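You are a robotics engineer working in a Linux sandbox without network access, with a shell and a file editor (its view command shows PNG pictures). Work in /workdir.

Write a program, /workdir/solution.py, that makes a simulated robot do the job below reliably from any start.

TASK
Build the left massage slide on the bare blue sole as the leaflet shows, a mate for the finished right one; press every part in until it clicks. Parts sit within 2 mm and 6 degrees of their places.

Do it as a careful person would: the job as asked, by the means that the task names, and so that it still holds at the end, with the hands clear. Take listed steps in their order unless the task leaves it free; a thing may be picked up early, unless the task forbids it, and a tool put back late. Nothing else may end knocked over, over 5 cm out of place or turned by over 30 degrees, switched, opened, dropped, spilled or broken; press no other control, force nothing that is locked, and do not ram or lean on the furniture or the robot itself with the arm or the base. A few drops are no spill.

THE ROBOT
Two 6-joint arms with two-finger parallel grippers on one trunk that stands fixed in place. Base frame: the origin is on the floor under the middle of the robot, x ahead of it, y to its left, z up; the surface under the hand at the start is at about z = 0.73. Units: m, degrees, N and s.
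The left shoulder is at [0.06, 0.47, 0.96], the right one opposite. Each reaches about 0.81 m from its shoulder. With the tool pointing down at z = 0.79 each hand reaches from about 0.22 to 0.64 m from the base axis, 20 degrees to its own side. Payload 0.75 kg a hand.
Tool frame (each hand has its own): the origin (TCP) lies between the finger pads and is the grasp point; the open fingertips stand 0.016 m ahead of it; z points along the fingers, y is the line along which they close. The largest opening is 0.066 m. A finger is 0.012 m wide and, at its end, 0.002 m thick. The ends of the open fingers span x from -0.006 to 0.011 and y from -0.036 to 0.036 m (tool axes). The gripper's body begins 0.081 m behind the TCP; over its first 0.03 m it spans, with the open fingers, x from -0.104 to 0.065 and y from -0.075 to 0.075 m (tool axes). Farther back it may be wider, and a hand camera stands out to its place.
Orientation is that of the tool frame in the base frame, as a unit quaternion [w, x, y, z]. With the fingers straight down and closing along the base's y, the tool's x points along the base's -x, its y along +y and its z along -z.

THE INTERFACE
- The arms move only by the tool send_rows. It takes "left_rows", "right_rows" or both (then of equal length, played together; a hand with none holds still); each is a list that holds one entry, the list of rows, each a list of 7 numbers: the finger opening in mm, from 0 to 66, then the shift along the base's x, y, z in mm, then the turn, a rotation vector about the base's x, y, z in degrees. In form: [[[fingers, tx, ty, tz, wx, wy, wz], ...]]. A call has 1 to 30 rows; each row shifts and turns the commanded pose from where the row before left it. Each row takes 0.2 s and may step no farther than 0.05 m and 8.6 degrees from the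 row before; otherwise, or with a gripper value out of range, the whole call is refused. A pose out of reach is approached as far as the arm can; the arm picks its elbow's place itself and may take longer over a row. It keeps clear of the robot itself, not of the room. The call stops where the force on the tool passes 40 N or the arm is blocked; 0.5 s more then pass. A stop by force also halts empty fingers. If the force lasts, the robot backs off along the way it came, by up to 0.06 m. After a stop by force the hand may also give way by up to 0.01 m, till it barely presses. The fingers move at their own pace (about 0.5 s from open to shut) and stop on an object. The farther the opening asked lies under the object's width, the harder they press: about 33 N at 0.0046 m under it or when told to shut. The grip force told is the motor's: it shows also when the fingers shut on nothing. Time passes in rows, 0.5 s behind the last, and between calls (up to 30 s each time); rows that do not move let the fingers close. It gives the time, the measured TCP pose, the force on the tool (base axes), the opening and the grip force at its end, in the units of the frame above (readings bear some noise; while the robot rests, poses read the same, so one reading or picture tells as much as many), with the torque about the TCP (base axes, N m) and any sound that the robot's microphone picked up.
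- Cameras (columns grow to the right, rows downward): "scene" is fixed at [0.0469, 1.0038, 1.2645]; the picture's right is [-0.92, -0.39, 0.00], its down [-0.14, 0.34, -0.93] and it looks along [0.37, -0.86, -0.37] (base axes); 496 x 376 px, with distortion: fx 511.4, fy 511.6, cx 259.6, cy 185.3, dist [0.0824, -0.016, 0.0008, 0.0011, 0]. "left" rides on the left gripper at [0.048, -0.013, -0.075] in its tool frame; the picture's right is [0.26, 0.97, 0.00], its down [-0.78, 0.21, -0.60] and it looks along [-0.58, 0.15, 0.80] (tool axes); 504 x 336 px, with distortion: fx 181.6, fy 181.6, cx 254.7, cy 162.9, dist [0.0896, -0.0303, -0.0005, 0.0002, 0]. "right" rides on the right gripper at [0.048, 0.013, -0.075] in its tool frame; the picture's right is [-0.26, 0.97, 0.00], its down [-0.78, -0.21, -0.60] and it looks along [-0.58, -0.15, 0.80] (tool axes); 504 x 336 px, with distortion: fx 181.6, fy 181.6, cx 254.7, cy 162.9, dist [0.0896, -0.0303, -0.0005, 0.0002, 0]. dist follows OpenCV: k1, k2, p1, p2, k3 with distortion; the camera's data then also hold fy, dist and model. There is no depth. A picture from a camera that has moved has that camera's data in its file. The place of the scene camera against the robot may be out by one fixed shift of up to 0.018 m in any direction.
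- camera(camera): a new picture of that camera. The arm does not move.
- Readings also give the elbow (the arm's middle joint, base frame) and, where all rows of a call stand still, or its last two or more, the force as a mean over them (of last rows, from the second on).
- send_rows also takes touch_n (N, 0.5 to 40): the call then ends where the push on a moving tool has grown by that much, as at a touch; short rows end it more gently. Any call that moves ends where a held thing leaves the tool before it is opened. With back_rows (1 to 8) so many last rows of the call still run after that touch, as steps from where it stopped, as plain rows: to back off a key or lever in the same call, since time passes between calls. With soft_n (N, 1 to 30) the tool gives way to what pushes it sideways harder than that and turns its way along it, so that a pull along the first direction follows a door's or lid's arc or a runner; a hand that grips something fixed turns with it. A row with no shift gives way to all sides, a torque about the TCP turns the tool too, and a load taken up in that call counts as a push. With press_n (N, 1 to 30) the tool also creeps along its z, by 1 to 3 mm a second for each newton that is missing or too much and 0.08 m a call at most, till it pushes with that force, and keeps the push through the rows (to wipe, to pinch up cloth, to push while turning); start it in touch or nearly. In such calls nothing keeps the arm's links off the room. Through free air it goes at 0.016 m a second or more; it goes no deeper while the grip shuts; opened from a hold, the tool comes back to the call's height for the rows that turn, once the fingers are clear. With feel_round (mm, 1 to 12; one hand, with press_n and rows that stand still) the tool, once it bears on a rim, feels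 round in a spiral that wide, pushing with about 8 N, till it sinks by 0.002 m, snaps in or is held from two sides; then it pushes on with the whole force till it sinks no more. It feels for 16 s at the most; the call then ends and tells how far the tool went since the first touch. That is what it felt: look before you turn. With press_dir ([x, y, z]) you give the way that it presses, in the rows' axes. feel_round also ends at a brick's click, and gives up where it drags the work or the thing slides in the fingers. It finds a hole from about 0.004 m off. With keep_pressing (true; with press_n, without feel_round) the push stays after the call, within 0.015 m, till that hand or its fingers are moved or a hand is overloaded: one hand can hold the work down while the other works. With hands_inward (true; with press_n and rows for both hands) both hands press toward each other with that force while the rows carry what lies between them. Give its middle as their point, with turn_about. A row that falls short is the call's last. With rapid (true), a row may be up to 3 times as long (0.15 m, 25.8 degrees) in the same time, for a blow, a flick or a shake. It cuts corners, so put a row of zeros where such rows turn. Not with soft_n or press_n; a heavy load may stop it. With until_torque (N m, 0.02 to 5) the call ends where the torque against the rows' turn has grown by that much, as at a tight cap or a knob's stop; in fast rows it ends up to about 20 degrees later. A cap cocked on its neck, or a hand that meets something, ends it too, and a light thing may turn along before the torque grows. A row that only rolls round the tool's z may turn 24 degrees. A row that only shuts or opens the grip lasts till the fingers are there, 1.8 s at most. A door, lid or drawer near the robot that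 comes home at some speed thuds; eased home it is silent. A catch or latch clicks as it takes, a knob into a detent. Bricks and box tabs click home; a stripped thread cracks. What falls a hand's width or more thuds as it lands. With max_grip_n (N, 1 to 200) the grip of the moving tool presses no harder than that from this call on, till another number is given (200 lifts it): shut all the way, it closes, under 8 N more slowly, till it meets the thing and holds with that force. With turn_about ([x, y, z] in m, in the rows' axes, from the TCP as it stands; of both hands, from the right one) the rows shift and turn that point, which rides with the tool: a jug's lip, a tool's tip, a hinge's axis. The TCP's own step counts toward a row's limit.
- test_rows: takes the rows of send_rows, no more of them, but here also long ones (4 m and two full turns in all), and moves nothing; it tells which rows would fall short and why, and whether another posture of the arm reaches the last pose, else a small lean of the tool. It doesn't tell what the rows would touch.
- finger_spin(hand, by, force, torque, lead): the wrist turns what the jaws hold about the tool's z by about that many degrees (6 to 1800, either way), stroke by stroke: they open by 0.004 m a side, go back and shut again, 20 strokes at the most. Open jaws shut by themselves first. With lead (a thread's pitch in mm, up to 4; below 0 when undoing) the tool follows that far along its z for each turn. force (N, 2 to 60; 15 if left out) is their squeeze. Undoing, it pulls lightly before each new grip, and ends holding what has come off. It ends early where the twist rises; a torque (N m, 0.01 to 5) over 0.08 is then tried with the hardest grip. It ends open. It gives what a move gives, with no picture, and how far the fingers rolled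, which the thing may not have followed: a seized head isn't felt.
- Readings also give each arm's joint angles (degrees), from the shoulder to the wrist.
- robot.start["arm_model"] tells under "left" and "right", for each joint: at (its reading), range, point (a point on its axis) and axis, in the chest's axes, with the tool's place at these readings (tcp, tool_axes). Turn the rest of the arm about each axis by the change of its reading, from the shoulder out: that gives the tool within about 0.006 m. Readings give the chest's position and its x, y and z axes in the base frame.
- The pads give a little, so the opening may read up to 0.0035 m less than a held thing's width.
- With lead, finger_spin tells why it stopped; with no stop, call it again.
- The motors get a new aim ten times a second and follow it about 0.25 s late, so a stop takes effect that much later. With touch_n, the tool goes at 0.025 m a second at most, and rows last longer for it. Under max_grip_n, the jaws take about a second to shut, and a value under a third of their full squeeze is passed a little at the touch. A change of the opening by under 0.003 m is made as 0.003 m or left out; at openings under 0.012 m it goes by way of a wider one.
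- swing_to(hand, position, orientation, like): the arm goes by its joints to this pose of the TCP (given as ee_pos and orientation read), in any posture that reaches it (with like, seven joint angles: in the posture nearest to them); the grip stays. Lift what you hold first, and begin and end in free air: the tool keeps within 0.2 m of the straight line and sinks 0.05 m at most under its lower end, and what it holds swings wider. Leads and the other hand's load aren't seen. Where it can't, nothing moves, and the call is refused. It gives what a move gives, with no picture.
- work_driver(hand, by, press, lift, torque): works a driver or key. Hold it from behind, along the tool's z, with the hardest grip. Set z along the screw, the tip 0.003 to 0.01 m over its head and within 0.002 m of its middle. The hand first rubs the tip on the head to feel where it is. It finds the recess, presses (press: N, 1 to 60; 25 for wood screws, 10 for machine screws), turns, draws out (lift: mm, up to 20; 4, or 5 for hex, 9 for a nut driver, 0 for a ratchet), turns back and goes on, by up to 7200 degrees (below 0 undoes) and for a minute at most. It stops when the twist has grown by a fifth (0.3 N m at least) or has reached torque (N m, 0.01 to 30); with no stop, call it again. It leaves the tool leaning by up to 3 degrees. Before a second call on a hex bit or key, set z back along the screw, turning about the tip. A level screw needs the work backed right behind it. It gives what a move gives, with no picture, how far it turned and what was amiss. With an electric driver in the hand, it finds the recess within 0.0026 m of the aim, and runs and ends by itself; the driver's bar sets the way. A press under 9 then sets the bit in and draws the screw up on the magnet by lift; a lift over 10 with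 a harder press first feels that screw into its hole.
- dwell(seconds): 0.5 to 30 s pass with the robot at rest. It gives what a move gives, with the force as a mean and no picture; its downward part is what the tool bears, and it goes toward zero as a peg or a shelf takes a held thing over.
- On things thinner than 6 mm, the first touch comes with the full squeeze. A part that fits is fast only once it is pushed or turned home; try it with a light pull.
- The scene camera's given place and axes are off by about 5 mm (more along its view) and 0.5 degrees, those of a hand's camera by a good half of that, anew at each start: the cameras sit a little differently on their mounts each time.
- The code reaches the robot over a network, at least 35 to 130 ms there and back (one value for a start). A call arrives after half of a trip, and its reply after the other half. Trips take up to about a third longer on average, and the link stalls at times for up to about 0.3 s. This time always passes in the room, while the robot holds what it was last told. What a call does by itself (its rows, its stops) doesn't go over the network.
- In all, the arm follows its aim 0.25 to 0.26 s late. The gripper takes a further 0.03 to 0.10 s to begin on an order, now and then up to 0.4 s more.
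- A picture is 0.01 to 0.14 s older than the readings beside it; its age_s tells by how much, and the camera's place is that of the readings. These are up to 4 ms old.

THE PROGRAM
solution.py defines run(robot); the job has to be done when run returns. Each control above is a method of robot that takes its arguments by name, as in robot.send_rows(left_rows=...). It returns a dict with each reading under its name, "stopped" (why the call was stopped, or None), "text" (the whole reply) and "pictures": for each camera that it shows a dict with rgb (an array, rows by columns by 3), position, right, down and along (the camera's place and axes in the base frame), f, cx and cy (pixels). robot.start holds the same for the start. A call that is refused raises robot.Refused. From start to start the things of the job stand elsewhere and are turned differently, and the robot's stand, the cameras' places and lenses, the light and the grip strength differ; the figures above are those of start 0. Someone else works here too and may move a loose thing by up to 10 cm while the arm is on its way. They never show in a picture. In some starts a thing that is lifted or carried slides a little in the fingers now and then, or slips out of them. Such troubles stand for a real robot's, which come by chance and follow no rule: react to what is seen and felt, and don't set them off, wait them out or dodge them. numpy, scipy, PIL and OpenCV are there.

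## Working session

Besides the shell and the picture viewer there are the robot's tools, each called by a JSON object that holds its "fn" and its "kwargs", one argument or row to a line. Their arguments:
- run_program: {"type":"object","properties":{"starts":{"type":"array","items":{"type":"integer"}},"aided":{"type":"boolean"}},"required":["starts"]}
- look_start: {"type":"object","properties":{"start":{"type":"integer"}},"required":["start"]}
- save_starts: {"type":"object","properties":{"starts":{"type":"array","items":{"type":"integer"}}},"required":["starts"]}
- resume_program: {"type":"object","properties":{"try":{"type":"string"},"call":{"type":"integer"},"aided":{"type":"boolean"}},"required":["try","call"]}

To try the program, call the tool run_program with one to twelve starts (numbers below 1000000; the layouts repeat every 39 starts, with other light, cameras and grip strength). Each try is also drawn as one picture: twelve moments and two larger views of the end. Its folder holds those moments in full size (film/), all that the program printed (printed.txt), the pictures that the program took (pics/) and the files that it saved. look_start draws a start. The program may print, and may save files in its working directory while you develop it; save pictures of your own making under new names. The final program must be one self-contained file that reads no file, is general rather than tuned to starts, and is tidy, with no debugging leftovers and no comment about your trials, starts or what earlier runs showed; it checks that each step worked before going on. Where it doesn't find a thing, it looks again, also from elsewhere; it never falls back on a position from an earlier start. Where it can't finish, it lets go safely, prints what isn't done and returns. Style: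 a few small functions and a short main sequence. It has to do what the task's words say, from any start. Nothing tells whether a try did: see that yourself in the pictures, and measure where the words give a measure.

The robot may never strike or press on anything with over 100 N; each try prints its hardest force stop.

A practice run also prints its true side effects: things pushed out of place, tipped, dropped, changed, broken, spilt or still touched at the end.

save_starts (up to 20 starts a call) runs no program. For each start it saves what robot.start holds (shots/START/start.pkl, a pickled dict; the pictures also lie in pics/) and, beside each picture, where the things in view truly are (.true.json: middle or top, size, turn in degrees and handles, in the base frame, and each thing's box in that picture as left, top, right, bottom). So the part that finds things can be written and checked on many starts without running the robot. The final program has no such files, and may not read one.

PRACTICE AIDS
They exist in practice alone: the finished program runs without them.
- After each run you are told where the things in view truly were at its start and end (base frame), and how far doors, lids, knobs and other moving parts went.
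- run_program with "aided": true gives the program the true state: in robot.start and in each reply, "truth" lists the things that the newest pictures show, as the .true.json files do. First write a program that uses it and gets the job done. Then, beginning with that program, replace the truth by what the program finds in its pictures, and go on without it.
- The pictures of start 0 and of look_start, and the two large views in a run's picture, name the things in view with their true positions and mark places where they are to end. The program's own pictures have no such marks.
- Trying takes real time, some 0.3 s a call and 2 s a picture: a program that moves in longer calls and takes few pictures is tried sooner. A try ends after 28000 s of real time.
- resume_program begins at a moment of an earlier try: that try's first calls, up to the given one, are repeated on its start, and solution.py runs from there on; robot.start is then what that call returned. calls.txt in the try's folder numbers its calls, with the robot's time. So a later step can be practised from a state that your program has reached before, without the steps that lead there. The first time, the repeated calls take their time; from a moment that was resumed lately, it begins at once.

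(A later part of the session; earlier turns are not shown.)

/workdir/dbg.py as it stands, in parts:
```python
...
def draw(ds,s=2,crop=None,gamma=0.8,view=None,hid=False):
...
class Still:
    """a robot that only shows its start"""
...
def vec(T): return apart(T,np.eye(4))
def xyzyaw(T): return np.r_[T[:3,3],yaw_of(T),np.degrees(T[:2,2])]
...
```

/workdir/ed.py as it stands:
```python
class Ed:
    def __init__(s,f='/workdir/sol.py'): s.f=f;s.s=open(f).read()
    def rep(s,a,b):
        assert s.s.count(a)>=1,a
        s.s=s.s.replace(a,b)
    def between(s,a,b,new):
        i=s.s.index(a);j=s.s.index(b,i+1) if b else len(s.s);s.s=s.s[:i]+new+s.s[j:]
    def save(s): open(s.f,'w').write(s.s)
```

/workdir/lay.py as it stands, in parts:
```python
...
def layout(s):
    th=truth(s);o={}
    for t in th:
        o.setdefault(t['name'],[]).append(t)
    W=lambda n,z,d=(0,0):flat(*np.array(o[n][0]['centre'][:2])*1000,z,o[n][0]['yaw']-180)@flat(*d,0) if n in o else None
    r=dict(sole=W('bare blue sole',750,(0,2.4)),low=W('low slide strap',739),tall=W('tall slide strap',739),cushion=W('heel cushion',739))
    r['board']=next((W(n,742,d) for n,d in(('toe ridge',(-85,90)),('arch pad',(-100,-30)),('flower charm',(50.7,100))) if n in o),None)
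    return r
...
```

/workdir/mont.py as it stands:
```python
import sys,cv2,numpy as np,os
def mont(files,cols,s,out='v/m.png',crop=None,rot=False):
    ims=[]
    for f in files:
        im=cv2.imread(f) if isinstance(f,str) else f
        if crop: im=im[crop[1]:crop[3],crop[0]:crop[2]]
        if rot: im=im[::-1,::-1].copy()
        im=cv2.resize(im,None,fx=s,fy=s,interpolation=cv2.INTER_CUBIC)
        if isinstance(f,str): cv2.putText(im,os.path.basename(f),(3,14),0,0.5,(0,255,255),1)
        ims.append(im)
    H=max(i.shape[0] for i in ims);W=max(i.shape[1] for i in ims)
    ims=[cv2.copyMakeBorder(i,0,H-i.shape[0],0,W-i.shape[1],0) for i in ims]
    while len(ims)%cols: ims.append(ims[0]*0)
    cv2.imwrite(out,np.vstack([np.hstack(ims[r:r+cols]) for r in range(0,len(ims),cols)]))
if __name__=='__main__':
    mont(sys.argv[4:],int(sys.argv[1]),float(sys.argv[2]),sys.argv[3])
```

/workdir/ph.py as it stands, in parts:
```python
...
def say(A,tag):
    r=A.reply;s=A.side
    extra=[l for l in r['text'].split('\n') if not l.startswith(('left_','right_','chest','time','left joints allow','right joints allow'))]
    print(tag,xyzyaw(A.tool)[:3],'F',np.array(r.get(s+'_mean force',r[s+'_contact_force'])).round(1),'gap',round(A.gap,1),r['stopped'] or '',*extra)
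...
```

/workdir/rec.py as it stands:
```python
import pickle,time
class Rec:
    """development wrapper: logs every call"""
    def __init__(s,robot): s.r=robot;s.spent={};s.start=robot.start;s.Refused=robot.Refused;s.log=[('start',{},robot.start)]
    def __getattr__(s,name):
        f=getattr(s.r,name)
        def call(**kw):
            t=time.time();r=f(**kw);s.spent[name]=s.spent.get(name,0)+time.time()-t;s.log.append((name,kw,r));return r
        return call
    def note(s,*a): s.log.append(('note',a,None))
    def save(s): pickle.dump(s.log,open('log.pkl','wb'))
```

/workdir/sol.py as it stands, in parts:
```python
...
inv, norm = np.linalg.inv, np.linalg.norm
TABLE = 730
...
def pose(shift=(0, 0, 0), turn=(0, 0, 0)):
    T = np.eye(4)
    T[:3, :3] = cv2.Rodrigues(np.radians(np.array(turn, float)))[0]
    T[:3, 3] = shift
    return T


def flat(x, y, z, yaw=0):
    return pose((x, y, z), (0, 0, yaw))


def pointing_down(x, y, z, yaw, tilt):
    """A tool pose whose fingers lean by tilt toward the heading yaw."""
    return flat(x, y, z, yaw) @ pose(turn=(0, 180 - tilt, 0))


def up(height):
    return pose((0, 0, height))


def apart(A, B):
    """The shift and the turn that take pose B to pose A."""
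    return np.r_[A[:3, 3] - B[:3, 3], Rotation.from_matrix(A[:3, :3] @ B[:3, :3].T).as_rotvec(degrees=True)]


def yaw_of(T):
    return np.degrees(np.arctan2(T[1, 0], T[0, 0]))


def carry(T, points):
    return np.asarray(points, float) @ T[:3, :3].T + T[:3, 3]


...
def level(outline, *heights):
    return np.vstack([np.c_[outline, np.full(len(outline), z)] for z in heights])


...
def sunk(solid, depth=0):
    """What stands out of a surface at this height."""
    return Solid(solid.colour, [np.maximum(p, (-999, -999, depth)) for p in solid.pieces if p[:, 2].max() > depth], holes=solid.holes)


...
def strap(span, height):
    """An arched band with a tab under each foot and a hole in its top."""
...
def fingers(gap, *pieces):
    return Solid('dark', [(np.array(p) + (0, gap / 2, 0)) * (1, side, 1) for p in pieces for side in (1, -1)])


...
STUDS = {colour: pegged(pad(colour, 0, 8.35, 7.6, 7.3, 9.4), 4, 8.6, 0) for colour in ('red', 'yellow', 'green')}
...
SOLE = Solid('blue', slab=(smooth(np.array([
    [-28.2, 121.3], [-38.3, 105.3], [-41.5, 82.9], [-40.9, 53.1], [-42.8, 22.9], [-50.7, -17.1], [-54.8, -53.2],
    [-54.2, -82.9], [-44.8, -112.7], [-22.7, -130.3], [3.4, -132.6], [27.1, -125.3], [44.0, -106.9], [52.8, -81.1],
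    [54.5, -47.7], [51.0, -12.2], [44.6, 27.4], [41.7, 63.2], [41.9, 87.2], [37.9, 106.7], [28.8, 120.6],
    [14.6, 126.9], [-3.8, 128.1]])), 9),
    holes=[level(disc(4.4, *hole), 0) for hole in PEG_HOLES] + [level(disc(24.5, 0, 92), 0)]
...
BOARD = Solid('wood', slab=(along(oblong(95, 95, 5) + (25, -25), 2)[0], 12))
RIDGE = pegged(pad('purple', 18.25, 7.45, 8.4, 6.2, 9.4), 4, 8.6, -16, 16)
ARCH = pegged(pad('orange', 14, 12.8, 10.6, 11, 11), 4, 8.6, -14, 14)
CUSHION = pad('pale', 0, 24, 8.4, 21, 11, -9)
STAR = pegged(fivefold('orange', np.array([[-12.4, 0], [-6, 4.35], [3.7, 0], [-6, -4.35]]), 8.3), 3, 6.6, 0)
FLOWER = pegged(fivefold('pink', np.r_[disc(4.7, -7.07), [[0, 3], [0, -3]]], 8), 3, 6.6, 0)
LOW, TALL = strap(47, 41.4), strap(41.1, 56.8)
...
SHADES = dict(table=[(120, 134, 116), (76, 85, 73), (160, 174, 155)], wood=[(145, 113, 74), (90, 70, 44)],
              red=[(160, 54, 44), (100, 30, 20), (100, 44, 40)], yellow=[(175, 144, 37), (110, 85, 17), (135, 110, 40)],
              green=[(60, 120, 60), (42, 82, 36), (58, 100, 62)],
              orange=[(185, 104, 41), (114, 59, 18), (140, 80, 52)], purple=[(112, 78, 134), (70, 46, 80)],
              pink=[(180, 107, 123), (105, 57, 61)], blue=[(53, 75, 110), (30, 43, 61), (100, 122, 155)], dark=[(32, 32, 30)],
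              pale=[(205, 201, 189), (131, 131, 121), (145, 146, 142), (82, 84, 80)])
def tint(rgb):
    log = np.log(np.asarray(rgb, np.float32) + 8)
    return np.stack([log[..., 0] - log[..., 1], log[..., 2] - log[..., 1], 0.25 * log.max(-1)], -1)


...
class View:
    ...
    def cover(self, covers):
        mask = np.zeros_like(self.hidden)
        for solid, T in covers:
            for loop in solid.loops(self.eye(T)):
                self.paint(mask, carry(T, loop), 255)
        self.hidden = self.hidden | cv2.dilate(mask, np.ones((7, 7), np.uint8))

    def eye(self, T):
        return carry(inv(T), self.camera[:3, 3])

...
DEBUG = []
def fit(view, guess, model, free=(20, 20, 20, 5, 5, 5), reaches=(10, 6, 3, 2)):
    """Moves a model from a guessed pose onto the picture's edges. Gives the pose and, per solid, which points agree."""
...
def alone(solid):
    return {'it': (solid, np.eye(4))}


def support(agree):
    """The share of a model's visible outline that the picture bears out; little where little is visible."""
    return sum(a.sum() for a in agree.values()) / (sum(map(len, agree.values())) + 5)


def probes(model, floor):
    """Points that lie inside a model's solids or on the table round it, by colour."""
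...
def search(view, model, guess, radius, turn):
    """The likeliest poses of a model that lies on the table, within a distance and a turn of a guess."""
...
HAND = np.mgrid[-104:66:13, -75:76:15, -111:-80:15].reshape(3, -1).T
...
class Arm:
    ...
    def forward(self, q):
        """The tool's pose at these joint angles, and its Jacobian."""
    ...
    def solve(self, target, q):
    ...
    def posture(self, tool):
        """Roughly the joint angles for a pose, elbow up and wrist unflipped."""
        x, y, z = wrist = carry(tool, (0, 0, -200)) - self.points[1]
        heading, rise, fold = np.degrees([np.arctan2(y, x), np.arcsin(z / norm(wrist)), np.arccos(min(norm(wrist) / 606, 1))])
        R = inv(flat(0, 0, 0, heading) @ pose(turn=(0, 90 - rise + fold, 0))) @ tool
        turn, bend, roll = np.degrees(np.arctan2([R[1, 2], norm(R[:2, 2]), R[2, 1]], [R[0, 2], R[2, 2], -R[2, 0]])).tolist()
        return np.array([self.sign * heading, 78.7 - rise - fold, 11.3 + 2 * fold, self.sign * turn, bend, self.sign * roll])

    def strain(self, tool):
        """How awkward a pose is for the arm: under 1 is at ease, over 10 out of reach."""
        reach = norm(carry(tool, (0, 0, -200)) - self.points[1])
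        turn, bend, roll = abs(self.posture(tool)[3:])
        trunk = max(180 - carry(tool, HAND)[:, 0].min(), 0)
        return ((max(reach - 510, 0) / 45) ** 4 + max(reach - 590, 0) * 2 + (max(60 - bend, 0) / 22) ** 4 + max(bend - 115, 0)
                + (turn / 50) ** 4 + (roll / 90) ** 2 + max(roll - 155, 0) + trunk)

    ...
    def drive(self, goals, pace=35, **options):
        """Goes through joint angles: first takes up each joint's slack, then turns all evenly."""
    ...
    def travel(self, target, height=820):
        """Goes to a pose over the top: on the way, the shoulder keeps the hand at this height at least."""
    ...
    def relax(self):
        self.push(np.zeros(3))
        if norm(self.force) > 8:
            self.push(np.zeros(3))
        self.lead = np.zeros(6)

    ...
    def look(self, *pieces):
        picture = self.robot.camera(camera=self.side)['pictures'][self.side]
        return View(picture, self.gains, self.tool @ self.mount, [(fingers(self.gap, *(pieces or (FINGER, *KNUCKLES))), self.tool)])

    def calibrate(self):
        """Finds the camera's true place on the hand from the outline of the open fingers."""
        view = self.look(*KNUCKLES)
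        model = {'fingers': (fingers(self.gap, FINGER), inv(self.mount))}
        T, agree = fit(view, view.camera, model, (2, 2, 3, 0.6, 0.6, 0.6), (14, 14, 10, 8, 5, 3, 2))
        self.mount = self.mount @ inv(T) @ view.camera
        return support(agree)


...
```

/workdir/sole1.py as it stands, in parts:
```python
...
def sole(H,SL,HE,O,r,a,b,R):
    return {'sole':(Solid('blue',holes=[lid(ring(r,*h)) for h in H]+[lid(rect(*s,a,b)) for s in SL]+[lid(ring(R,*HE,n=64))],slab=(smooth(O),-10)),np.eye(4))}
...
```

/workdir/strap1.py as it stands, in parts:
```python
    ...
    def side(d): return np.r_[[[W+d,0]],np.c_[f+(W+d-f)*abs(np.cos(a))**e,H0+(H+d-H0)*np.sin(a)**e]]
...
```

View /workdir/v/m.png

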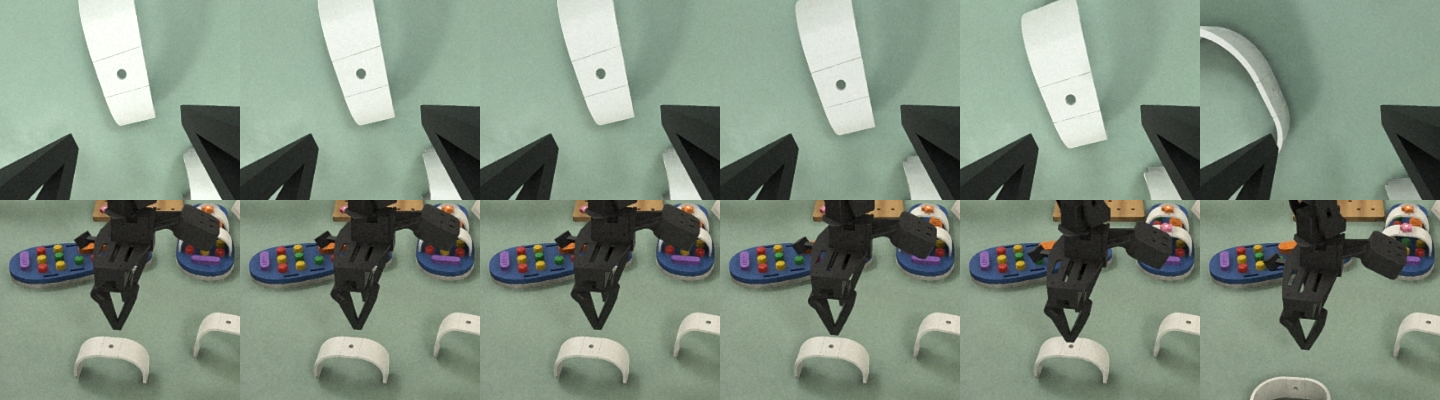

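```bash
cd /workdir; cp sol.py sol_v2.py; python - <<'E'
from ed import Ed
e=Ed()
# clipped white
e.rep("""        far = np.array([cdist(tint(shades), tints).min(0) for shades in SHADES.values()], np.float32)
""","""        known = dict(SHADES, pale=SHADES['pale'] + [gains * OVEREXPOSED])
        far = np.array([cdist(tint(shades), tints).min(0) for shades in known.values()], np.float32)
""")
e.rep("(82, 84, 80)])\n","(82, 84, 80)])\nOVEREXPOSED = 252, 254, 242\n")
e.between("def search(view","    for colour, points",'''def search(view, model, guess, radius, turn):
    """The likeliest poses of a model that lies on the table, within a distance and a turn of a guess."""
    stance = pose(-guess[:3, 3]) @ guess
    colours = probes([(solid, stance @ place) for solid, place in model.values()], TABLE - guess[2, 3])
    spots = np.mgrid[-radius:radius + 1:7, -radius:radius + 1:7, 0:1].reshape(3, -1).T + guess[:3, 3]
    yaws, scores = np.arange(-turn, turn + 1, 10), 1
''')
e.rep("yield flat(*spots[spot], yaws[yaw])","yield flat(*spots[spot], yaws[yaw]) @ stance")
e.rep("def probes(model, floor):\n    \"\"\"Points that lie inside a model's solids or on the table round it, by colour.","def probes(solids, floor):\n    \"\"\"Points that lie inside some solids or on the table round them, by colour.")
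e.rep("    for solid, place in model.values():\n        for piece in solid.pieces or [level(solid.slab[0], 0)]:","    for solid, place in solids:\n        for piece in solid.pieces:")
e.rep("""        self.colour, self.pieces, self.slab, self.holes = colour, pieces, slab, holes
        self.top = max((piece[:, 2].max() for piece in pieces), default=0)
""","""        self.colour, self.pieces, self.slab, self.holes = colour, pieces or [level(slab[0], 0)], slab, holes
        self.corners = np.vstack(self.pieces)
        self.top = self.corners[:, 2].max()
""")
e.between("    def travel(self","    def nudge",'''    def travel(self, target):
        """Goes to a pose over the top: on the way, the shoulder keeps the hand and its load above everything."""
        points = np.vstack([HAND, (0, 0, 16)] + ([carry(self.held, self.part.solid.corners)] if self.part else []))

        def low(q):
            return carry(self.forward(q)[0], points)[:, 2].min() < OVERHEAD

        goal = self.solve(target, self.posture(target))
        ends = np.array([self.q, goal])
        for end in ends:
            while low(end):
                end[1] -= 1
        while any(map(low, np.linspace(*ends, 7))):
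            ends[:, 1] -= 1
        self.drive([*ends, goal])

''')
e.rep("TABLE = 730\n","TABLE, OVERHEAD = 730, 835\n")
e.rep("self.opening, self.part, self.held = 66, None, None","self.opening, self.part, self.way, self.held, self.gripped = 66, None, None, None, None")
e.rep("self.gap < self.width - 6:","self.gap < max(self.way.width - 6, 1):")
e.rep("from itertools import product\n","from collections import namedtuple\nfrom itertools import product\n")
e.between("# ---------------------------------------------------------------- things and parts",None,'''# ---------------------------------------------------------------- things and parts

class Trouble(Exception):
    pass


class Dropped(Trouble):
    pass


class Thing:
    """What lies loose on the table, with the parts that sit on it. stances: the ways it may lie, the usual one first."""

    def __init__(self, name, solid, zone, stances, aside=0, rival=None):
        self.name, self.model, self.pose = name, {name: (solid, np.eye(4))}, flat(*zone, 0) @ stances[0]
        self.stances, self.aside, self.rival, self.found = stances, aside, rival, False

    def settled(self, T):
        """The pose T, set down on the table."""
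        stance = max(self.stances, key=lambda stance: stance[2, :3] @ T[2, :3])
        return flat(*T[:2, 3], 0, yaw_of(T)) @ stance

    def corners(self):
        return np.vstack([carry(self.pose @ place, solid.corners) for solid, place in self.model.values()])[::3]


# A grip: its yaw and offset on the part, its width, and the degrees that the part may swivel in it.
Way = namedtuple('Way', 'yaw x width swivel')
# rest: the place it is taken from; seat: its place on the sole; turns: the yaws that leave it alike;
# lead: how far it slides in; height: where the fingertips end on it.
Part = namedtuple('Part', 'name solid rest seat ways turns lead height')
ANY, HALF = range(0, 360, 10), (0, 180)


def stud(colour, place, x, y):
    rest = flat(dict(red=-50, yellow=0, green=50)[colour], place, 0)
    ways = [Way(yaw, 0, 17, 1) for yaw in ANY]
    return Part(f'{colour} stud at {x}, {y}', STUDS[colour], rest, flat(x, y, 0), ways, ANY, 9, 2.5)


def oval(name, solid, rest, seat, width, length):
    ways = [Way(yaw, 0, width, 1) for yaw in HALF] + [Way(yaw + 90, 0, length, 7) for yaw in HALF]
    return Part(name, solid, rest, seat, ways, HALF, 9, 2.5)


def band(name, solid, y):
    return Part(name, solid, np.eye(4), flat(0, y, 0), [Way(yaw, 0, 34, 1) for yaw in HALF], HALF, 9, solid.top - 15)


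def charm(name, solid, rest, on, x):
    ways = [Way(yaw + half, -x if half else x, 24, 2) for yaw in range(0, 360, 72) for half in HALF]
    return Part(name, solid, rest, on.seat @ up(on.solid.top), ways, [0], 7, 2)


HEEL = Part('heel cushion', CUSHION, np.eye(4), flat(0, 92, -2), [Way(yaw, 0, 48, 1) for yaw in ANY], ANY, 11, 5)
PADS = [oval('toe ridge', RIDGE, flat(85, -90, 0), flat(-3, -105, 0), 15, 52),
        oval('arch pad', ARCH, flat(100, 30, 0, 90), flat(-17, 20, 0, 90), 26, 54)]
ROWS = [stud('red', -50, 28, -75), stud('yellow', -50, 0, -75), stud('red', 0, -28, -75),
        stud('yellow', 0, 28, -44), stud('green', 50, 0, -44), stud('yellow', 50, -28, -44),
        stud('green', -50, 20, -10), stud('red', 50, 20, 20), stud('green', 0, 20, 50)]
STRAPS = [band('low strap', LOW, -62), band('tall strap', TALL, -16)]
CHARMS = [charm('flower', FLOWER, flat(-50, -100, 0), STRAPS[0], -2.2), charm('star', STAR, flat(0, -100, 0), STRAPS[1], -3.9)]
PARTS = [HEEL] + PADS + ROWS + STRAPS + CHARMS

WORK_SPOT = flat(415, -45, 750, -90)    # where both arms reach the whole sole
FAR_SIDE = np.mgrid[605:720:20, -240:30:20, 760:821:30].reshape(3, -1).T    # the finished slide's room


# ---------------------------------------------------------------- looking

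WIDE = (20, 14, 10, 6, 3, 2)


def overlook(arm, x, y, aside):
    """A pose from which the hand's camera sees the table round a point; with aside, slantwise from the right."""
    heading = np.degrees(np.arctan2(y - arm.points[1, 1], x - arm.points[1, 0])) + aside
    poses = [(abs(tilt - aside / 2) / 10, pointing_down(x, y, 745, heading, tilt) @ pose((50, 0, -260))) for tilt in range(0, 46, 5)]
    return min(poses, key=lambda option: option[0] + arm.strain(option[1]))[1]


def match(view, thing, guesses, radius, turn):
    """The best fit that a search of this picture turns up for a thing."""
    best = thing.pose, {}
    for guess in [found for guess in guesses for found in search(view, thing.model, guess, radius, turn)]:
        T, agree = fit(view, guess, thing.model, (15, 15, 10, 5, 5, 10), WIDE[1:])
        if support(agree) > support(best[1]) and norm(apart(T, thing.settled(T))[3:]) < 9:
            if not thing.rival or support(fit(view, T, alone(thing.rival))[1]) < support(agree):
                best = T, agree
    return best


def find(arm, thing):
    x, y = thing.pose[:2, 3]
    for dx, dy, turn in (0, 0, 0), (70, 0, -20), (-70, 0, 20), (0, 70, 0), (0, -70, 0), (0, 0, -50):
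        arm.travel(overlook(arm, x + dx, y + dy, thing.aside + turn))
        T, agree = match(arm.look(), thing, [flat(x, y, 0) @ stance for stance in thing.stances], 160, 180)
        if support(agree) > 0.72:
            thing.pose, thing.found = thing.settled(T), True
            return
    raise Trouble(f'the {thing.name} is not to be found')


def track(arm, view):
    """Corrects the pose of the part in the fingers: by a little, or by as much as it takes if it has slid."""
    pinch = flat(*carry(inv(arm.gripped), (3, 0, 10)), arm.way.yaw)
    guess, model = arm.tool @ arm.gripped @ pinch, {'it': (arm.part.solid, inv(pinch))}
    T, agree = fit(view, guess, model, (1.5, 0.6, 1.5, 0.5, 1.2, arm.way.swivel), (6, 4, 3, 2))
    if support(agree) < 0.85:
        slid, better = max((fit(view, up(-drop) @ guess, model, (2, 0.6, 4, 0.5, 6, 2 * arm.way.swivel), WIDE[2:]) for drop in (0, 5)),
                           key=lambda found: support(found[1]))
        if support(better) > support(agree) + 0.15:
            T, arm.gripped = slid, inv(arm.tool) @ slid @ inv(pinch)
    arm.held = inv(arm.tool) @ T @ inv(pinch)
    view.cover([(arm.part.solid, arm.tool @ arm.held)])


def observe(arm, thing):
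    """Takes a picture and corrects the pose of a thing, and of the part in the fingers."""
    view = arm.look()
    if arm.part:
        track(arm, view)
    T, agree = fit(view, thing.pose, thing.model, (20, 20, 10, 4, 4, 5), WIDE)
    if support(agree) < 0.75:
        T, agree = max((T, agree), match(view, thing, [thing.settled(thing.pose)], 42, 10), key=lambda found: support(found[1]))
    if support(agree) < 0.6:
        thing.found = False
        raise Trouble(f'the {thing.name} is not where it was')
    thing.pose = T


# ---------------------------------------------------------------- handling

def grasp(way, height, tilt):
    """The tool's pose on a part, with the fingertips ending at this height in the part's frame."""
    lift = 4.8 * abs(np.sin(np.radians(tilt))) + 2.5 * np.cos(np.radians(tilt))
    return flat(0, 0, 0, way.yaw) @ pointing_down(way.x, 0, height + lift, 0, tilt) @ pose((-3, 0, -13.5))


def crowding(tool, obstacles):
    """How much some points are in the way of the gripper's body, on the scale of the arm's strain."""
    return (max(30 - cdist(carry(tool, HAND), obstacles).min(), 0) / 8) ** 3


def best_turn(arm, part, seat, grip):
    """Of the ways round that a part can be seated, the easiest for the arm: its strain and the part's pose."""
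    return min(((arm.strain(T @ grip), T) for T in (seat @ flat(0, 0, 0, turn) for turn in part.turns)), key=lambda o: o[0])


def plan(arm, part, places, obstacles, seat=None):
    """The way to grip a part, and the tool's pose on it, that suit all these poses of the part and its seat best."""
    options = []
    for way, tilt in product(part.ways, range(-10, 41, 5)):
        grip = grasp(way, part.height, tilt)
        cost = ((tilt - 5) / 25) ** 2 + 1.5 * way.swivel + max(arm.strain(T @ grip) for T in places)
        if cost < min([60] + [option[0] for option in options]):
            cost += crowding(places[0] @ grip, obstacles) + (0 if seat is None else best_turn(arm, part, seat, grip)[0])
        options.append((cost, way, grip))
    cost, way, grip = min(options, key=lambda option: option[0])
    if cost > 60:
        raise Trouble(f'the {part.name} is out of reach')
    return way, grip


def lower(arm, target, held):
    """Brings a frame that rides with the tool down to a pose in small steps, or until something bears."""
    for _ in range(12):
        above = (arm.tool @ held - target)[2, 3]
        if above < 0.8 or arm.force[2] > 6:
            break
        arm.nudge(up(max(above - 2.5, 0)) @ target, held)


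def take(arm, thing, place, way, grip):
    """Closes the fingers on what sits at this place on a thing."""
    arm.opening, arm.way = min(way.width + 22, 66), way
    arm.travel(up(70) @ thing.pose @ place @ grip)
    planned = thing.pose
    for height in 30, 12, 4:
        observe(arm, thing)
        if norm(apart(thing.pose, planned)[:2]) > 45:
            raise Trouble(f'the {thing.name} has moved')
        arm.follow([up(height) @ thing.pose @ place @ grip], pace=height / 2)
    lower(arm, thing.pose @ place @ grip @ up(13), up(13))
    arm.grip(0)
    if not max(way.width - 5, 1) < arm.gap < way.width + 4:
        let_go(arm)
        raise Trouble(f'the grip on the {thing.name} missed')
    try:
        observe(arm, thing)
    except Trouble:
        let_go(arm)
        raise
    arm.held = arm.gripped = inv(arm.tool) @ thing.pose @ place


def let_go(arm):
    arm.relax()
    arm.part = None
    arm.grip(min(arm.way.width + 9, 66))
    arm.follow([arm.tool @ up(-20), arm.tool @ up(-45)], pace=8)


def lift(arm, part, start):
    arm.part = part
    arm.follow([up(14) @ start @ inv(arm.held), up(40) @ start @ inv(arm.held)], pace=4)


def set_down(arm, target):
    arm.travel(up(40) @ target @ inv(arm.held))
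    arm.follow([up(12) @ target @ inv(arm.held)], pace=6)
    lower(arm, up(-12) @ target, arm.held)
    let_go(arm)


def stand_up(arm, part, strap, obstacles):
    """Sets a fallen strap on its feet by one leg. Where the hand has no room to lean, it lays it elsewhere instead."""
    def awkward(tool):
        return arm.strain(tool) + crowding(tool, obstacles)

    way = Way(-90, -7, 5, 1)
    legs = [pose((side * (part.solid.corners[:, 0].max() - 2.1), 0, 3), (0, -8 * side, 0)) for side in (1, -1)]
    leg = min(legs, key=lambda leg: awkward(strap.pose @ leg @ grasp(way, -4, 50)))
    leaning = leg @ grasp(way, -4, 50)
    room = awkward(strap.pose @ leaning) < 12
    spots = [flat(x, y, 0, yaw) @ strap.stances[0 if room else 1]
             for x, y, yaw in product(range(340, 560, 70), range(-420, -200, 70), range(0, 360, 20))]
    spot = min(spots, key=lambda T: awkward(T @ leaning) + max(90 - cdist([T[:3, 3]], obstacles).min(), 0))
    take(arm, strap, np.eye(4), way, leaning if room else leg @ grasp(way, -4, 85))
    lift(arm, part, strap.pose)
    set_down(arm, spot)
    strap.pose = spot


def enter(arm, seat):
    """Lowers the held part in small steps, keeping it over its seat. Whether it has slid in."""
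    lead = arm.part.lead
    for _ in range(25):
        at = (inv(seat) @ arm.tool @ arm.held)[:3, 3]
        if at[2] < lead - 3.5 or arm.force[2] > 6.5:
            break
        lined_up = norm(at[:2]) < 0.8 or abs(at[2] - lead - 1.5) > 1.5
        arm.nudge(seat @ up(at[2] - max(1.2 * lined_up, (at[2] - lead - 2) / 2)), arm.held)
    return at[2] < lead - 3.5


def insert(arm, sole):
    """Slides the held part into its seat; where it meets a rim, it tries again a little to one side. Gives its place."""
    part = arm.part
    place = inv(sole.pose) @ best_turn(arm, part, sole.pose @ part.seat, inv(arm.held))[1]
    arm.travel(up(50) @ sole.pose @ place @ inv(arm.held))
    swivel = [(0, 0, sign * arm.way.swivel) for sign in (0.7, -0.7) if arm.way.swivel > 5]
    for ahead, aside, yaw in [(0, 0, 0)] * 2 + swivel + [(1.3, 0, 0), (-1.3, 0, 0), (0, 1.3, 0), (0, -1.3, 0), (2.5, 0, 0), (-2.5, 0, 0)]:
        aim = place @ flat(*carry(flat(0, 0, 0, arm.way.yaw), (ahead, aside, 0)), yaw)
        for height in 16, 7:
            observe(arm, sole)
            arm.follow([sole.pose @ aim @ up(part.lead + height) @ inv(arm.held)], pace=height / 2)
        observe(arm, sole)
        if enter(arm, sole.pose @ aim):
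            return place
        arm.follow([up(25) @ arm.tool], pace=4)
    raise Trouble(f'the {part.name} does not go in')


def press(arm, clicks):
    """Pushes down, harder and harder, until more clicks have been heard than these."""
    for force in 8, 14, 20, 26, 31, 35:
        arm.push(np.array([0, 0, force]))
        if arm.clicks > clicks:
            break
    return arm.clicks > clicks


def slide(arm, sole, handle, goal):
    """Slides the sole to a pose by one of its parts, in strokes that swing it round its heel."""
    place = sole.model[handle.name][1]
    for _ in range(5):
        heel = sole.settled(sole.pose) @ HEEL.seat
        left = apart(goal @ HEEL.seat, heel)
        if norm(left[:2]) < 15 and abs(left[5]) < 8:
            return
        share = 1 / np.ceil(abs(left[5]) / 62 + 0.01)
        path = [flat(*heel[:3, 3] + t * left[:3] * (share == 1), yaw_of(heel) + t * share * left[5]) @ inv(HEEL.seat) @ place
                for t in np.linspace(0, 1, 7)]
        take(arm, sole, place, *plan(arm, handle, path[::3], FAR_SIDE))
        start = flat(*(sole.pose @ place)[:3, 3], yaw_of(sole.pose @ place))
        arm.follow([up(start[2, 3] - T[2, 3] + 4) @ T @ inv(start) @ arm.tool for T in path], pace=8)
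        arm.push(np.array([0, 0, 4]))
        sole.pose = arm.tool @ arm.held @ inv(place)
        let_go(arm)
        observe(arm, sole)
    raise Trouble('the sole does not slide')


def persist(action, *arguments):
    """Runs an action again after a trouble, a few times."""
    for _ in range(7):
        try:
            return action(*arguments)
        except Trouble as trouble:
            print(f'{trouble}: trying again')
    return action(*arguments)


# ---------------------------------------------------------------- the job

class Job:
    def __init__(self, robot):
        self.left, self.right = Arm(robot, 'left'), Arm(robot, 'right')
        self.sole = Thing('sole', SOLE, (480, -110), [up(750)])
        self.board = Thing('board', BOARD, (500, 200), [up(742)])
        self.board.model.update({part.name: (sunk(part.solid), part.rest) for part in PADS + ROWS + CHARMS})
        standing_or_fallen = [up(739), pose((0, 0, 747), (90, 0, 0))]
        self.loose = {HEEL.name: Thing(HEEL.name, CUSHION, (610, -320), [up(739)]),
                      STRAPS[0].name: Thing(STRAPS[0].name, LOW, (480, -340), standing_or_fallen, 60, TALL),
                      STRAPS[1].name: Thing(STRAPS[1].name, TALL, (530, -370), standing_or_fallen, 60, LOW)}
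        self.home = None

    def park(self, arm):
        rest = pointing_down(300, -360 * arm.sign, 960, 0, 0)
        if norm(apart(rest, arm.tool)[:3]) > 50:
            arm.travel(rest)

    def use(self, arm, *things):
        """Gives an arm the table to itself, and has it find those of some things whose place is not known."""
        self.park(self.left if arm is self.right else self.right)
        for thing in things:
            if not thing.found:
                find(arm, thing)
        return arm

    def survey(self):
        self.left.calibrate()
        self.right.calibrate()
        self.use(self.right, self.sole, *reversed(self.loose.values()))
        self.home = self.sole.pose

    def move_sole(self, goal):
        handle = STRAPS[1]._replace(height=TALL.top - 10) if STRAPS[1].name in self.sole.model else HEEL
        slide(self.use(self.right, self.sole), self.sole, handle, goal)

    def fetch(self, arm, part):
        source = self.loose.get(part.name, self.board)
        obstacles = np.vstack([FAR_SIDE] + [thing.corners() for thing in (self.sole, *self.loose.values()) if thing is not source])
        self.use(arm, source)
        while source.pose[2, 2] < 0.7:
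            stand_up(arm, part, source, obstacles)
        take(arm, source, part.rest, *plan(arm, part, [source.pose @ part.rest], obstacles, self.sole.pose @ part.seat))
        lift(arm, part, source.pose @ part.rest)
        if source is self.board:
            del source.model[part.name]

    def mount(self, part):
        arm = self.right if part.name in self.loose else self.left
        self.use(arm, self.sole)
        off = apart(self.sole.pose, WORK_SPOT)
        if arm is self.left and (norm(off[:2]) > 45 or abs(off[5]) > 20):
            self.move_sole(WORK_SPOT)
        if not self.use(arm).part:
            self.fetch(arm, part)
        clicks = arm.clicks
        place = insert(arm, self.sole)
        clicked = press(arm, clicks)
        let_go(arm)
        self.sole.model[part.name] = sunk(part.solid, max(-part.seat[2, 3], 0)), place
        self.loose.pop(part.name, None)
        print('DONE' if clicked else 'NOCLICK', part.name)


def run(robot):
    job = Job(robot)
    persist(job.survey)
    for part in PARTS:
        persist(job.mount, part)
    persist(job.move_sole, job.home)
    job.park(job.right)
''')
e.save()
E
cat > harness.py <<'E'
"""development only: logs, debug pictures and check points round sol.py"""
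import sys,pickle,os,time,traceback,glob
sys.path.insert(0,'/workdir')
from dbg import *
from rec import Rec
import sol
LOG=[];N=[0];W=[];T0=time.time()
def log(*a): LOG.append(' '.join(map(str,a)))
def r1(x): return ' '.join(f'{v:.1f}' for v in np.ravel(x))
def wrap(obj,name,after=None,before=None):
    f=getattr(obj,name)
    def g(*a,**k):
        if before: before(*a,**k)
        r=f(*a,**k)
        if after: after(r,*a,**k)
        return r
    setattr(obj,name,g)
def sup(d): return np.mean(d['seen']&(abs(d['r'])<1))
def shot(tag,Ts):
    if not sol.DEBUG: return ''
    N[0]+=1;v=sol.DEBUG[-1]['view'];al=[d for d in sol.DEBUG if d['view'] is v]
    ds=[d for d in al if any(d['T'] is T or np.allclose(d['T'],T) for T in Ts)][-1:] or [max(al,key=sup)]
    ds=[d for d in al if d.get('held')]+ds
    cv2.imwrite(f'd{N[0]:03d}_{tag}.jpg'.replace(' ','').replace(',','_'),draw(ds),[1,85])
    out=' '.join(f"[{sup(d):.2f} n{len(d['r'])}]" for d in ds);sol.DEBUG.clear();return f'd{N[0]} {out}'
def rel(arm):
    if arm.part and W: return vec(inv(W[0].sole.pose@arm.part.seat)@arm.tool@arm.held)
def flush(): open('log.txt','w').write('\n'.join(LOG)+'\n')
def install(robot):
    f=sol.observe
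    def observe(arm,thing,*a,**k):
        try: return f(arm,thing,*a,**k)
        finally: log('  see',thing.name,r1(xyzyaw(thing.pose)),shot(thing.name,[thing.pose]),*(['rel',r1(rel(arm)),'| slip',r1(vec(inv(arm.g0)@arm.held))] if arm.part else []))
    sol.observe=observe
    def tracked(r,arm,view):
        ds=[d for d in sol.DEBUG if d['view'] is view]
        if ds:
            slid=arm.gripped is not arm.g1;arm.g1=arm.gripped
            (max(ds,key=sup) if slid else ds[0])['held']=True
            if slid: log('  SLID',[round(sup(d),2) for d in ds])
    wrap(sol,'track',tracked)
    def taken(r,arm,*a): arm.g0=arm.g1=arm.gripped
    wrap(sol,'take',taken)
    wrap(sol,'match',lambda r,v,t,g,radius,turn:log('  match',t.name,round(support(r[1]),2),r1(xyzyaw(r[0])),shot('match'+t.name,[r[0]]) if radius>50 else ''))
    def state(arm):
        x=[l for l in arm.reply['text'].split('\n') if not l.startswith(('left_','right_','chest','time','left joints allow','right joints allow'))]
        e=rel(arm);return (r1(e[:3]) if e is not None else 'tcp '+r1(arm.tool[:3,3]))+f' F{arm.force[2]:.0f} '+' '.join(x)[:200]
    def nudge(r,arm,*a,**k):
        if LOG[-1].startswith('    nudge'): LOG[-1]+='| '+state(arm)
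        else: log('    nudge',state(arm))
    wrap(Arm,'nudge',nudge)
    def push(r,arm,f,*a,**k):
        if LOG[-1].startswith('    push'): LOG[-1]+=f'| {f[2]:.0f}: '+state(arm)
        else: log(f'    push {f[2]:.0f}:',state(arm))
    wrap(Arm,'push',push)
    def follow(r,arm,t,*a,**k):
        s=state(arm);e=apart(arm.tool,t[-1])
        if norm(e[:3])>14 or norm(e[3:])>4 or arm.force[2]>7.5 or not s.endswith(' '): log('    follow err',r1(e),s,'q',r1(arm.q))
    wrap(Arm,'follow',follow)
    wrap(Arm,'travel',lambda r,arm,t,*a:follow(r,arm,[t]))
    wrap(Arm,'read',lambda r,arm,x:x.get('stopped') and log('    STOPPED',x['stopped'],'|',state(arm),'gap',round(arm.gap,1)))
    wrap(Arm,'calibrate',lambda r,arm:log('  calibrate',arm.side,r and round(r,2),r1(vec(arm.mount))))
    wrap(Arm,'grip',lambda r,arm,o,**k:log('    grip',round(o),'gap',round(arm.gap,1),state(arm)))
    wrap(sol,'plan',lambda r,arm,part,places,*a,**k:log('plan',part.name,'w',r[0].width,'tilt',round(np.degrees(np.arcsin(norm(r[1][:2,2])))),'q',r1(arm.posture(places[0]@r[1]))))
    wrap(sol,'stand_up',before=lambda *a:log('STAND UP'))
    wrap(sol,'set_down',before=lambda arm,T:log('  set down',r1(xyzyaw(T)),'q',r1(arm.posture(T@inv(arm.held)))))
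    def checkpoint(action,*a):
        job=action.__self__;W[:]=[job];n=sum(e[0] not in('start','note') for e in robot.log)
        job.left.robot=job.right.robot=None;pickle.dump(job,open(f'cp{n}.pkl','wb'));job.left.robot=job.right.robot=robot
        log('==',action.__name__,getattr(a[0],'name','') if a else '','after call',n,'real',round(time.time()-T0));flush()
    wrap(sol,'persist',before=checkpoint)
def runner(main=None):
    def run(robot):
        robot=Rec(robot);install(robot)
        sol.print=lambda *a:(log(*a),a[0]=='DONE' or print(*a))
        try: (main or sol.run)(robot)
        except Exception as e: log(traceback.format_exc());print('FAILED',repr(e))
        finally: print('done',sum(l.startswith('DONE') for l in LOG),'slid',sum('SLID' in l for l in LOG),'real',round(time.time()-T0));robot.save();flush()
    return run
def load(robot,run,n):
    job=pickle.load(open(f'/workdir/runs/{run}/cp{n}.pkl','rb'));job.left.robot=job.right.robot=robot;W[:]=[job];return job
E
cat > z2.py <<'E'
from dbg import *
import lay,dev,time
st=dev.start(0);L,R=Arm(Still(st),'left'),Arm(Still(st),'right')
def tl(G): return int(round(np.degrees(np.arcsin(norm(G[:2,2])))))
t=time.time()
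for s in range(39):
    l=lay.layout(s);out=[]
    obs=np.vstack([FAR_SIDE,carry(l['low'],LOW.corners),carry(l['tall'],TALL.corners)])
    def go(A,p,T,sole,obs=FAR_SIDE):
        w,G=plan(A,p,[T],obs,sole@p.seat);c,S=best_turn(A,p,sole@p.seat,G)
        out.append(f'{p.name[:4]} {A.strain(T@G):.0f}/{c:.0f}/{crowding(T@G,obs):.0f} t{tl(G)} w{w.width}')
    go(R,HEEL,l['cushion'],l['sole'],obs)
    for p in PADS: go(L,p,l['board']@p.rest,WORK_SPOT)
    go(R,STRAPS[1],l['tall'],WORK_SPOT)
    print(s,' | '.join(out))
print(time.time()-t)
E
python z2.py
```

```text
0 heel 1/1/0 t15 w48 | toe  6/9/0 t35 w15 | arch 3/1/0 t30 w54 | tall 0/0/0 t5 w34
1 heel 0/0/0 t15 w48 | toe  0/0/0 t10 w15 | arch 2/3/0 t30 w26 | tall 1/1/0 t0 w34
2 heel 2/2/0 t25 w48 | toe  1/1/0 t20 w15 | arch 1/3/0 t20 w54 | tall 0/0/0 t5 w34
3 heel 1/1/0 t15 w48 | toe  3/2/0 t25 w15 | arch 2/3/0 t35 w26 | tall 0/0/0 t5 w34
4 heel 1/2/0 t20 w48 | toe  5/2/0 t25 w15 | arch 3/2/0 t25 w54 | tall 0/0/0 t5 w34
5 heel 0/1/0 t15 w48 | toe  0/0/0 t10 w15 | arch 2/3/0 t30 w26 | tall 0/0/0 t5 w34
6 heel 1/1/0 t20 w48 | toe  5/5/0 t30 w15 | arch 5/3/0 t35 w26 | tall 1/0/0 t5 w34
7 heel 0/0/0 t15 w48 | toe  0/0/0 t15 w15 | arch 3/3/0 t30 w26 | tall 0/0/0 t5 w34
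8 heel 1/3/0 t25 w48 | toe  1/1/0 t25 w52 | arch 3/5/0 t25 w26 | tall 0/1/0 t0 w34
9 heel 1/3/0 t30 w48 | toe  2/2/0 t25 w15 | arch 1/3/0 t30 w26 | tall 0/0/0 t5 w34
10 heel 0/1/0 t15 w48 | toe  0/0/0 t15 w15 | arch 2/3/0 t35 w26 | tall 1/1/0 t20 w34
11 heel 1/1/0 t20 w48 | toe  3/2/0 t25 w15 | arch 1/3/0 t30 w26 | tall 0/1/0 t0 w34
12 heel 1/1/0 t20 w48 | toe  5/5/0 t30 w15 | arch 6/2/0 t35 w54 | tall 0/0/0 t5 w34
13 heel 3/1/1 t30 w48 | toe  8/2/0 t25 w15 | arch 5/5/0 t25 w26 | tall 0/0/0 t5 w34
14 heel 1/1/0 t20 w48 | toe  0/0/0 t10 w15 | arch 2/3/0 t30 w26 | tall 0/1/0 t0 w34
15 heel 0/0/0 t15 w48 | toe  0/0/0 t10 w15 | arch 2/3/0 t30 w26 | tall 0/0/0 t5 w34
16 heel 1/1/0 t20 w48 | toe  5/5/0 t30 w15 | arch 1/3/0 t30 w26 | tall 0/0/0 t5 w34
17 heel 1/1/0 t25 w48 | toe  4/2/0 t25 w15 | arch 7/3/0 t35 w26 | tall 0/0/0 t5 w34
18 heel 0/0/0 t15 w48 | toe  2/1/0 t20 w15 | arch 1/3/0 t30 w26 | tall 1/1/0 t0 w34
19 heel 1/1/0 t20 w48 | toe  10/2/0 t40 w52 | arch 2/3/0 t35 w26 | tall 0/1/0 t0 w34
20 heel 1/2/2 t20 w48 | toe  4/5/0 t30 w15 | arch 3/1/0 t30 w54 | tall 0/0/0 t5 w34
21 heel 0/1/0 t15 w48 | toe  1/0/0 t15 w15 | arch 1/3/0 t20 w54 | tall 0/0/0 t5 w34
22 heel 0/0/0 t10 w48 | toe  5/5/0 t30 w15 | arch 1/3/0 t30 w26 | tall 1/0/0 t5 w34
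23 heel 1/0/0 t15 w48 | toe  1/1/0 t20 w15 | arch 1/3/0 t20 w54 | tall 0/1/0 t0 w34
24 heel 0/0/0 t10 w48 | toe  0/0/0 t10 w15 | arch 2/3/0 t30 w26 | tall 0/0/0 t5 w34
25 heel 3/1/0 t25 w48 | toe  1/0/0 t15 w15 | arch 1/3/0 t20 w54 | tall 0/0/0 t5 w34
26 heel 1/1/0 t20 w48 | toe  1/0/0 t15 w15 | arch 4/3/0 t30 w26 | tall 0/0/0 t5 w34
27 heel 2/1/3 t20 w48 | toe  6/9/0 t35 w15 | arch 2/1/0 t30 w54 | tall 0/0/0 t10 w34
28 heel 1/1/0 t20 w48 | toe  2/1/0 t30 w52 | arch 3/3/0 t30 w26 | tall 0/1/0 t0 w34
29 heel 1/2/0 t25 w48 | toe  1/1/0 t20 w15 | arch 1/3/0 t20 w54 | tall 0/1/0 t0 w34
30 heel 1/2/0 t25 w48 | toe  0/0/0 t15 w15 | arch 1/3/0 t20 w54 | tall 0/0/0 t5 w34
31 heel 0/1/0 t15 w48 | toe  6/2/0 t25 w15 | arch 2/3/0 t30 w26 | tall 0/0/0 t5 w34
32 heel 1/1/0 t25 w48 | toe  1/0/0 t15 w15 | arch 4/3/0 t30 w26 | tall 0/0/0 t5 w34
33 heel 1/1/0 t20 w48 | toe  2/1/0 t20 w15 | arch 3/3/0 t30 w26 | tall 0/0/0 t10 w34
34 heel 2/1/0 t25 w48 | toe  0/0/0 t10 w15 | arch 2/3/0 t30 w26 | tall 0/1/0 t0 w34
35 heel 2/1/1 t20 w48 | toe  1/1/0 t20 w15 | arch 1/3/0 t20 w54 | tall 0/0/0 t15 w34
36 heel 7/2/0 t20 w48 | toe  0/0/0 t10 w15 | arch 2/3/0 t30 w26 | tall 0/0/0 t5 w34
37 heel 1/1/0 t20 w48 | toe  0/0/0 t10 w15 | arch 5/3/0 t30 w26 | tall 0/0/0 t5 w34
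38 heel 0/0/0 t15 w48 | toe  1/0/0 t15 w15 | arch 3/5/0 t25 w26 | tall 0/0/0 t5 w34
12.443655490875244
```

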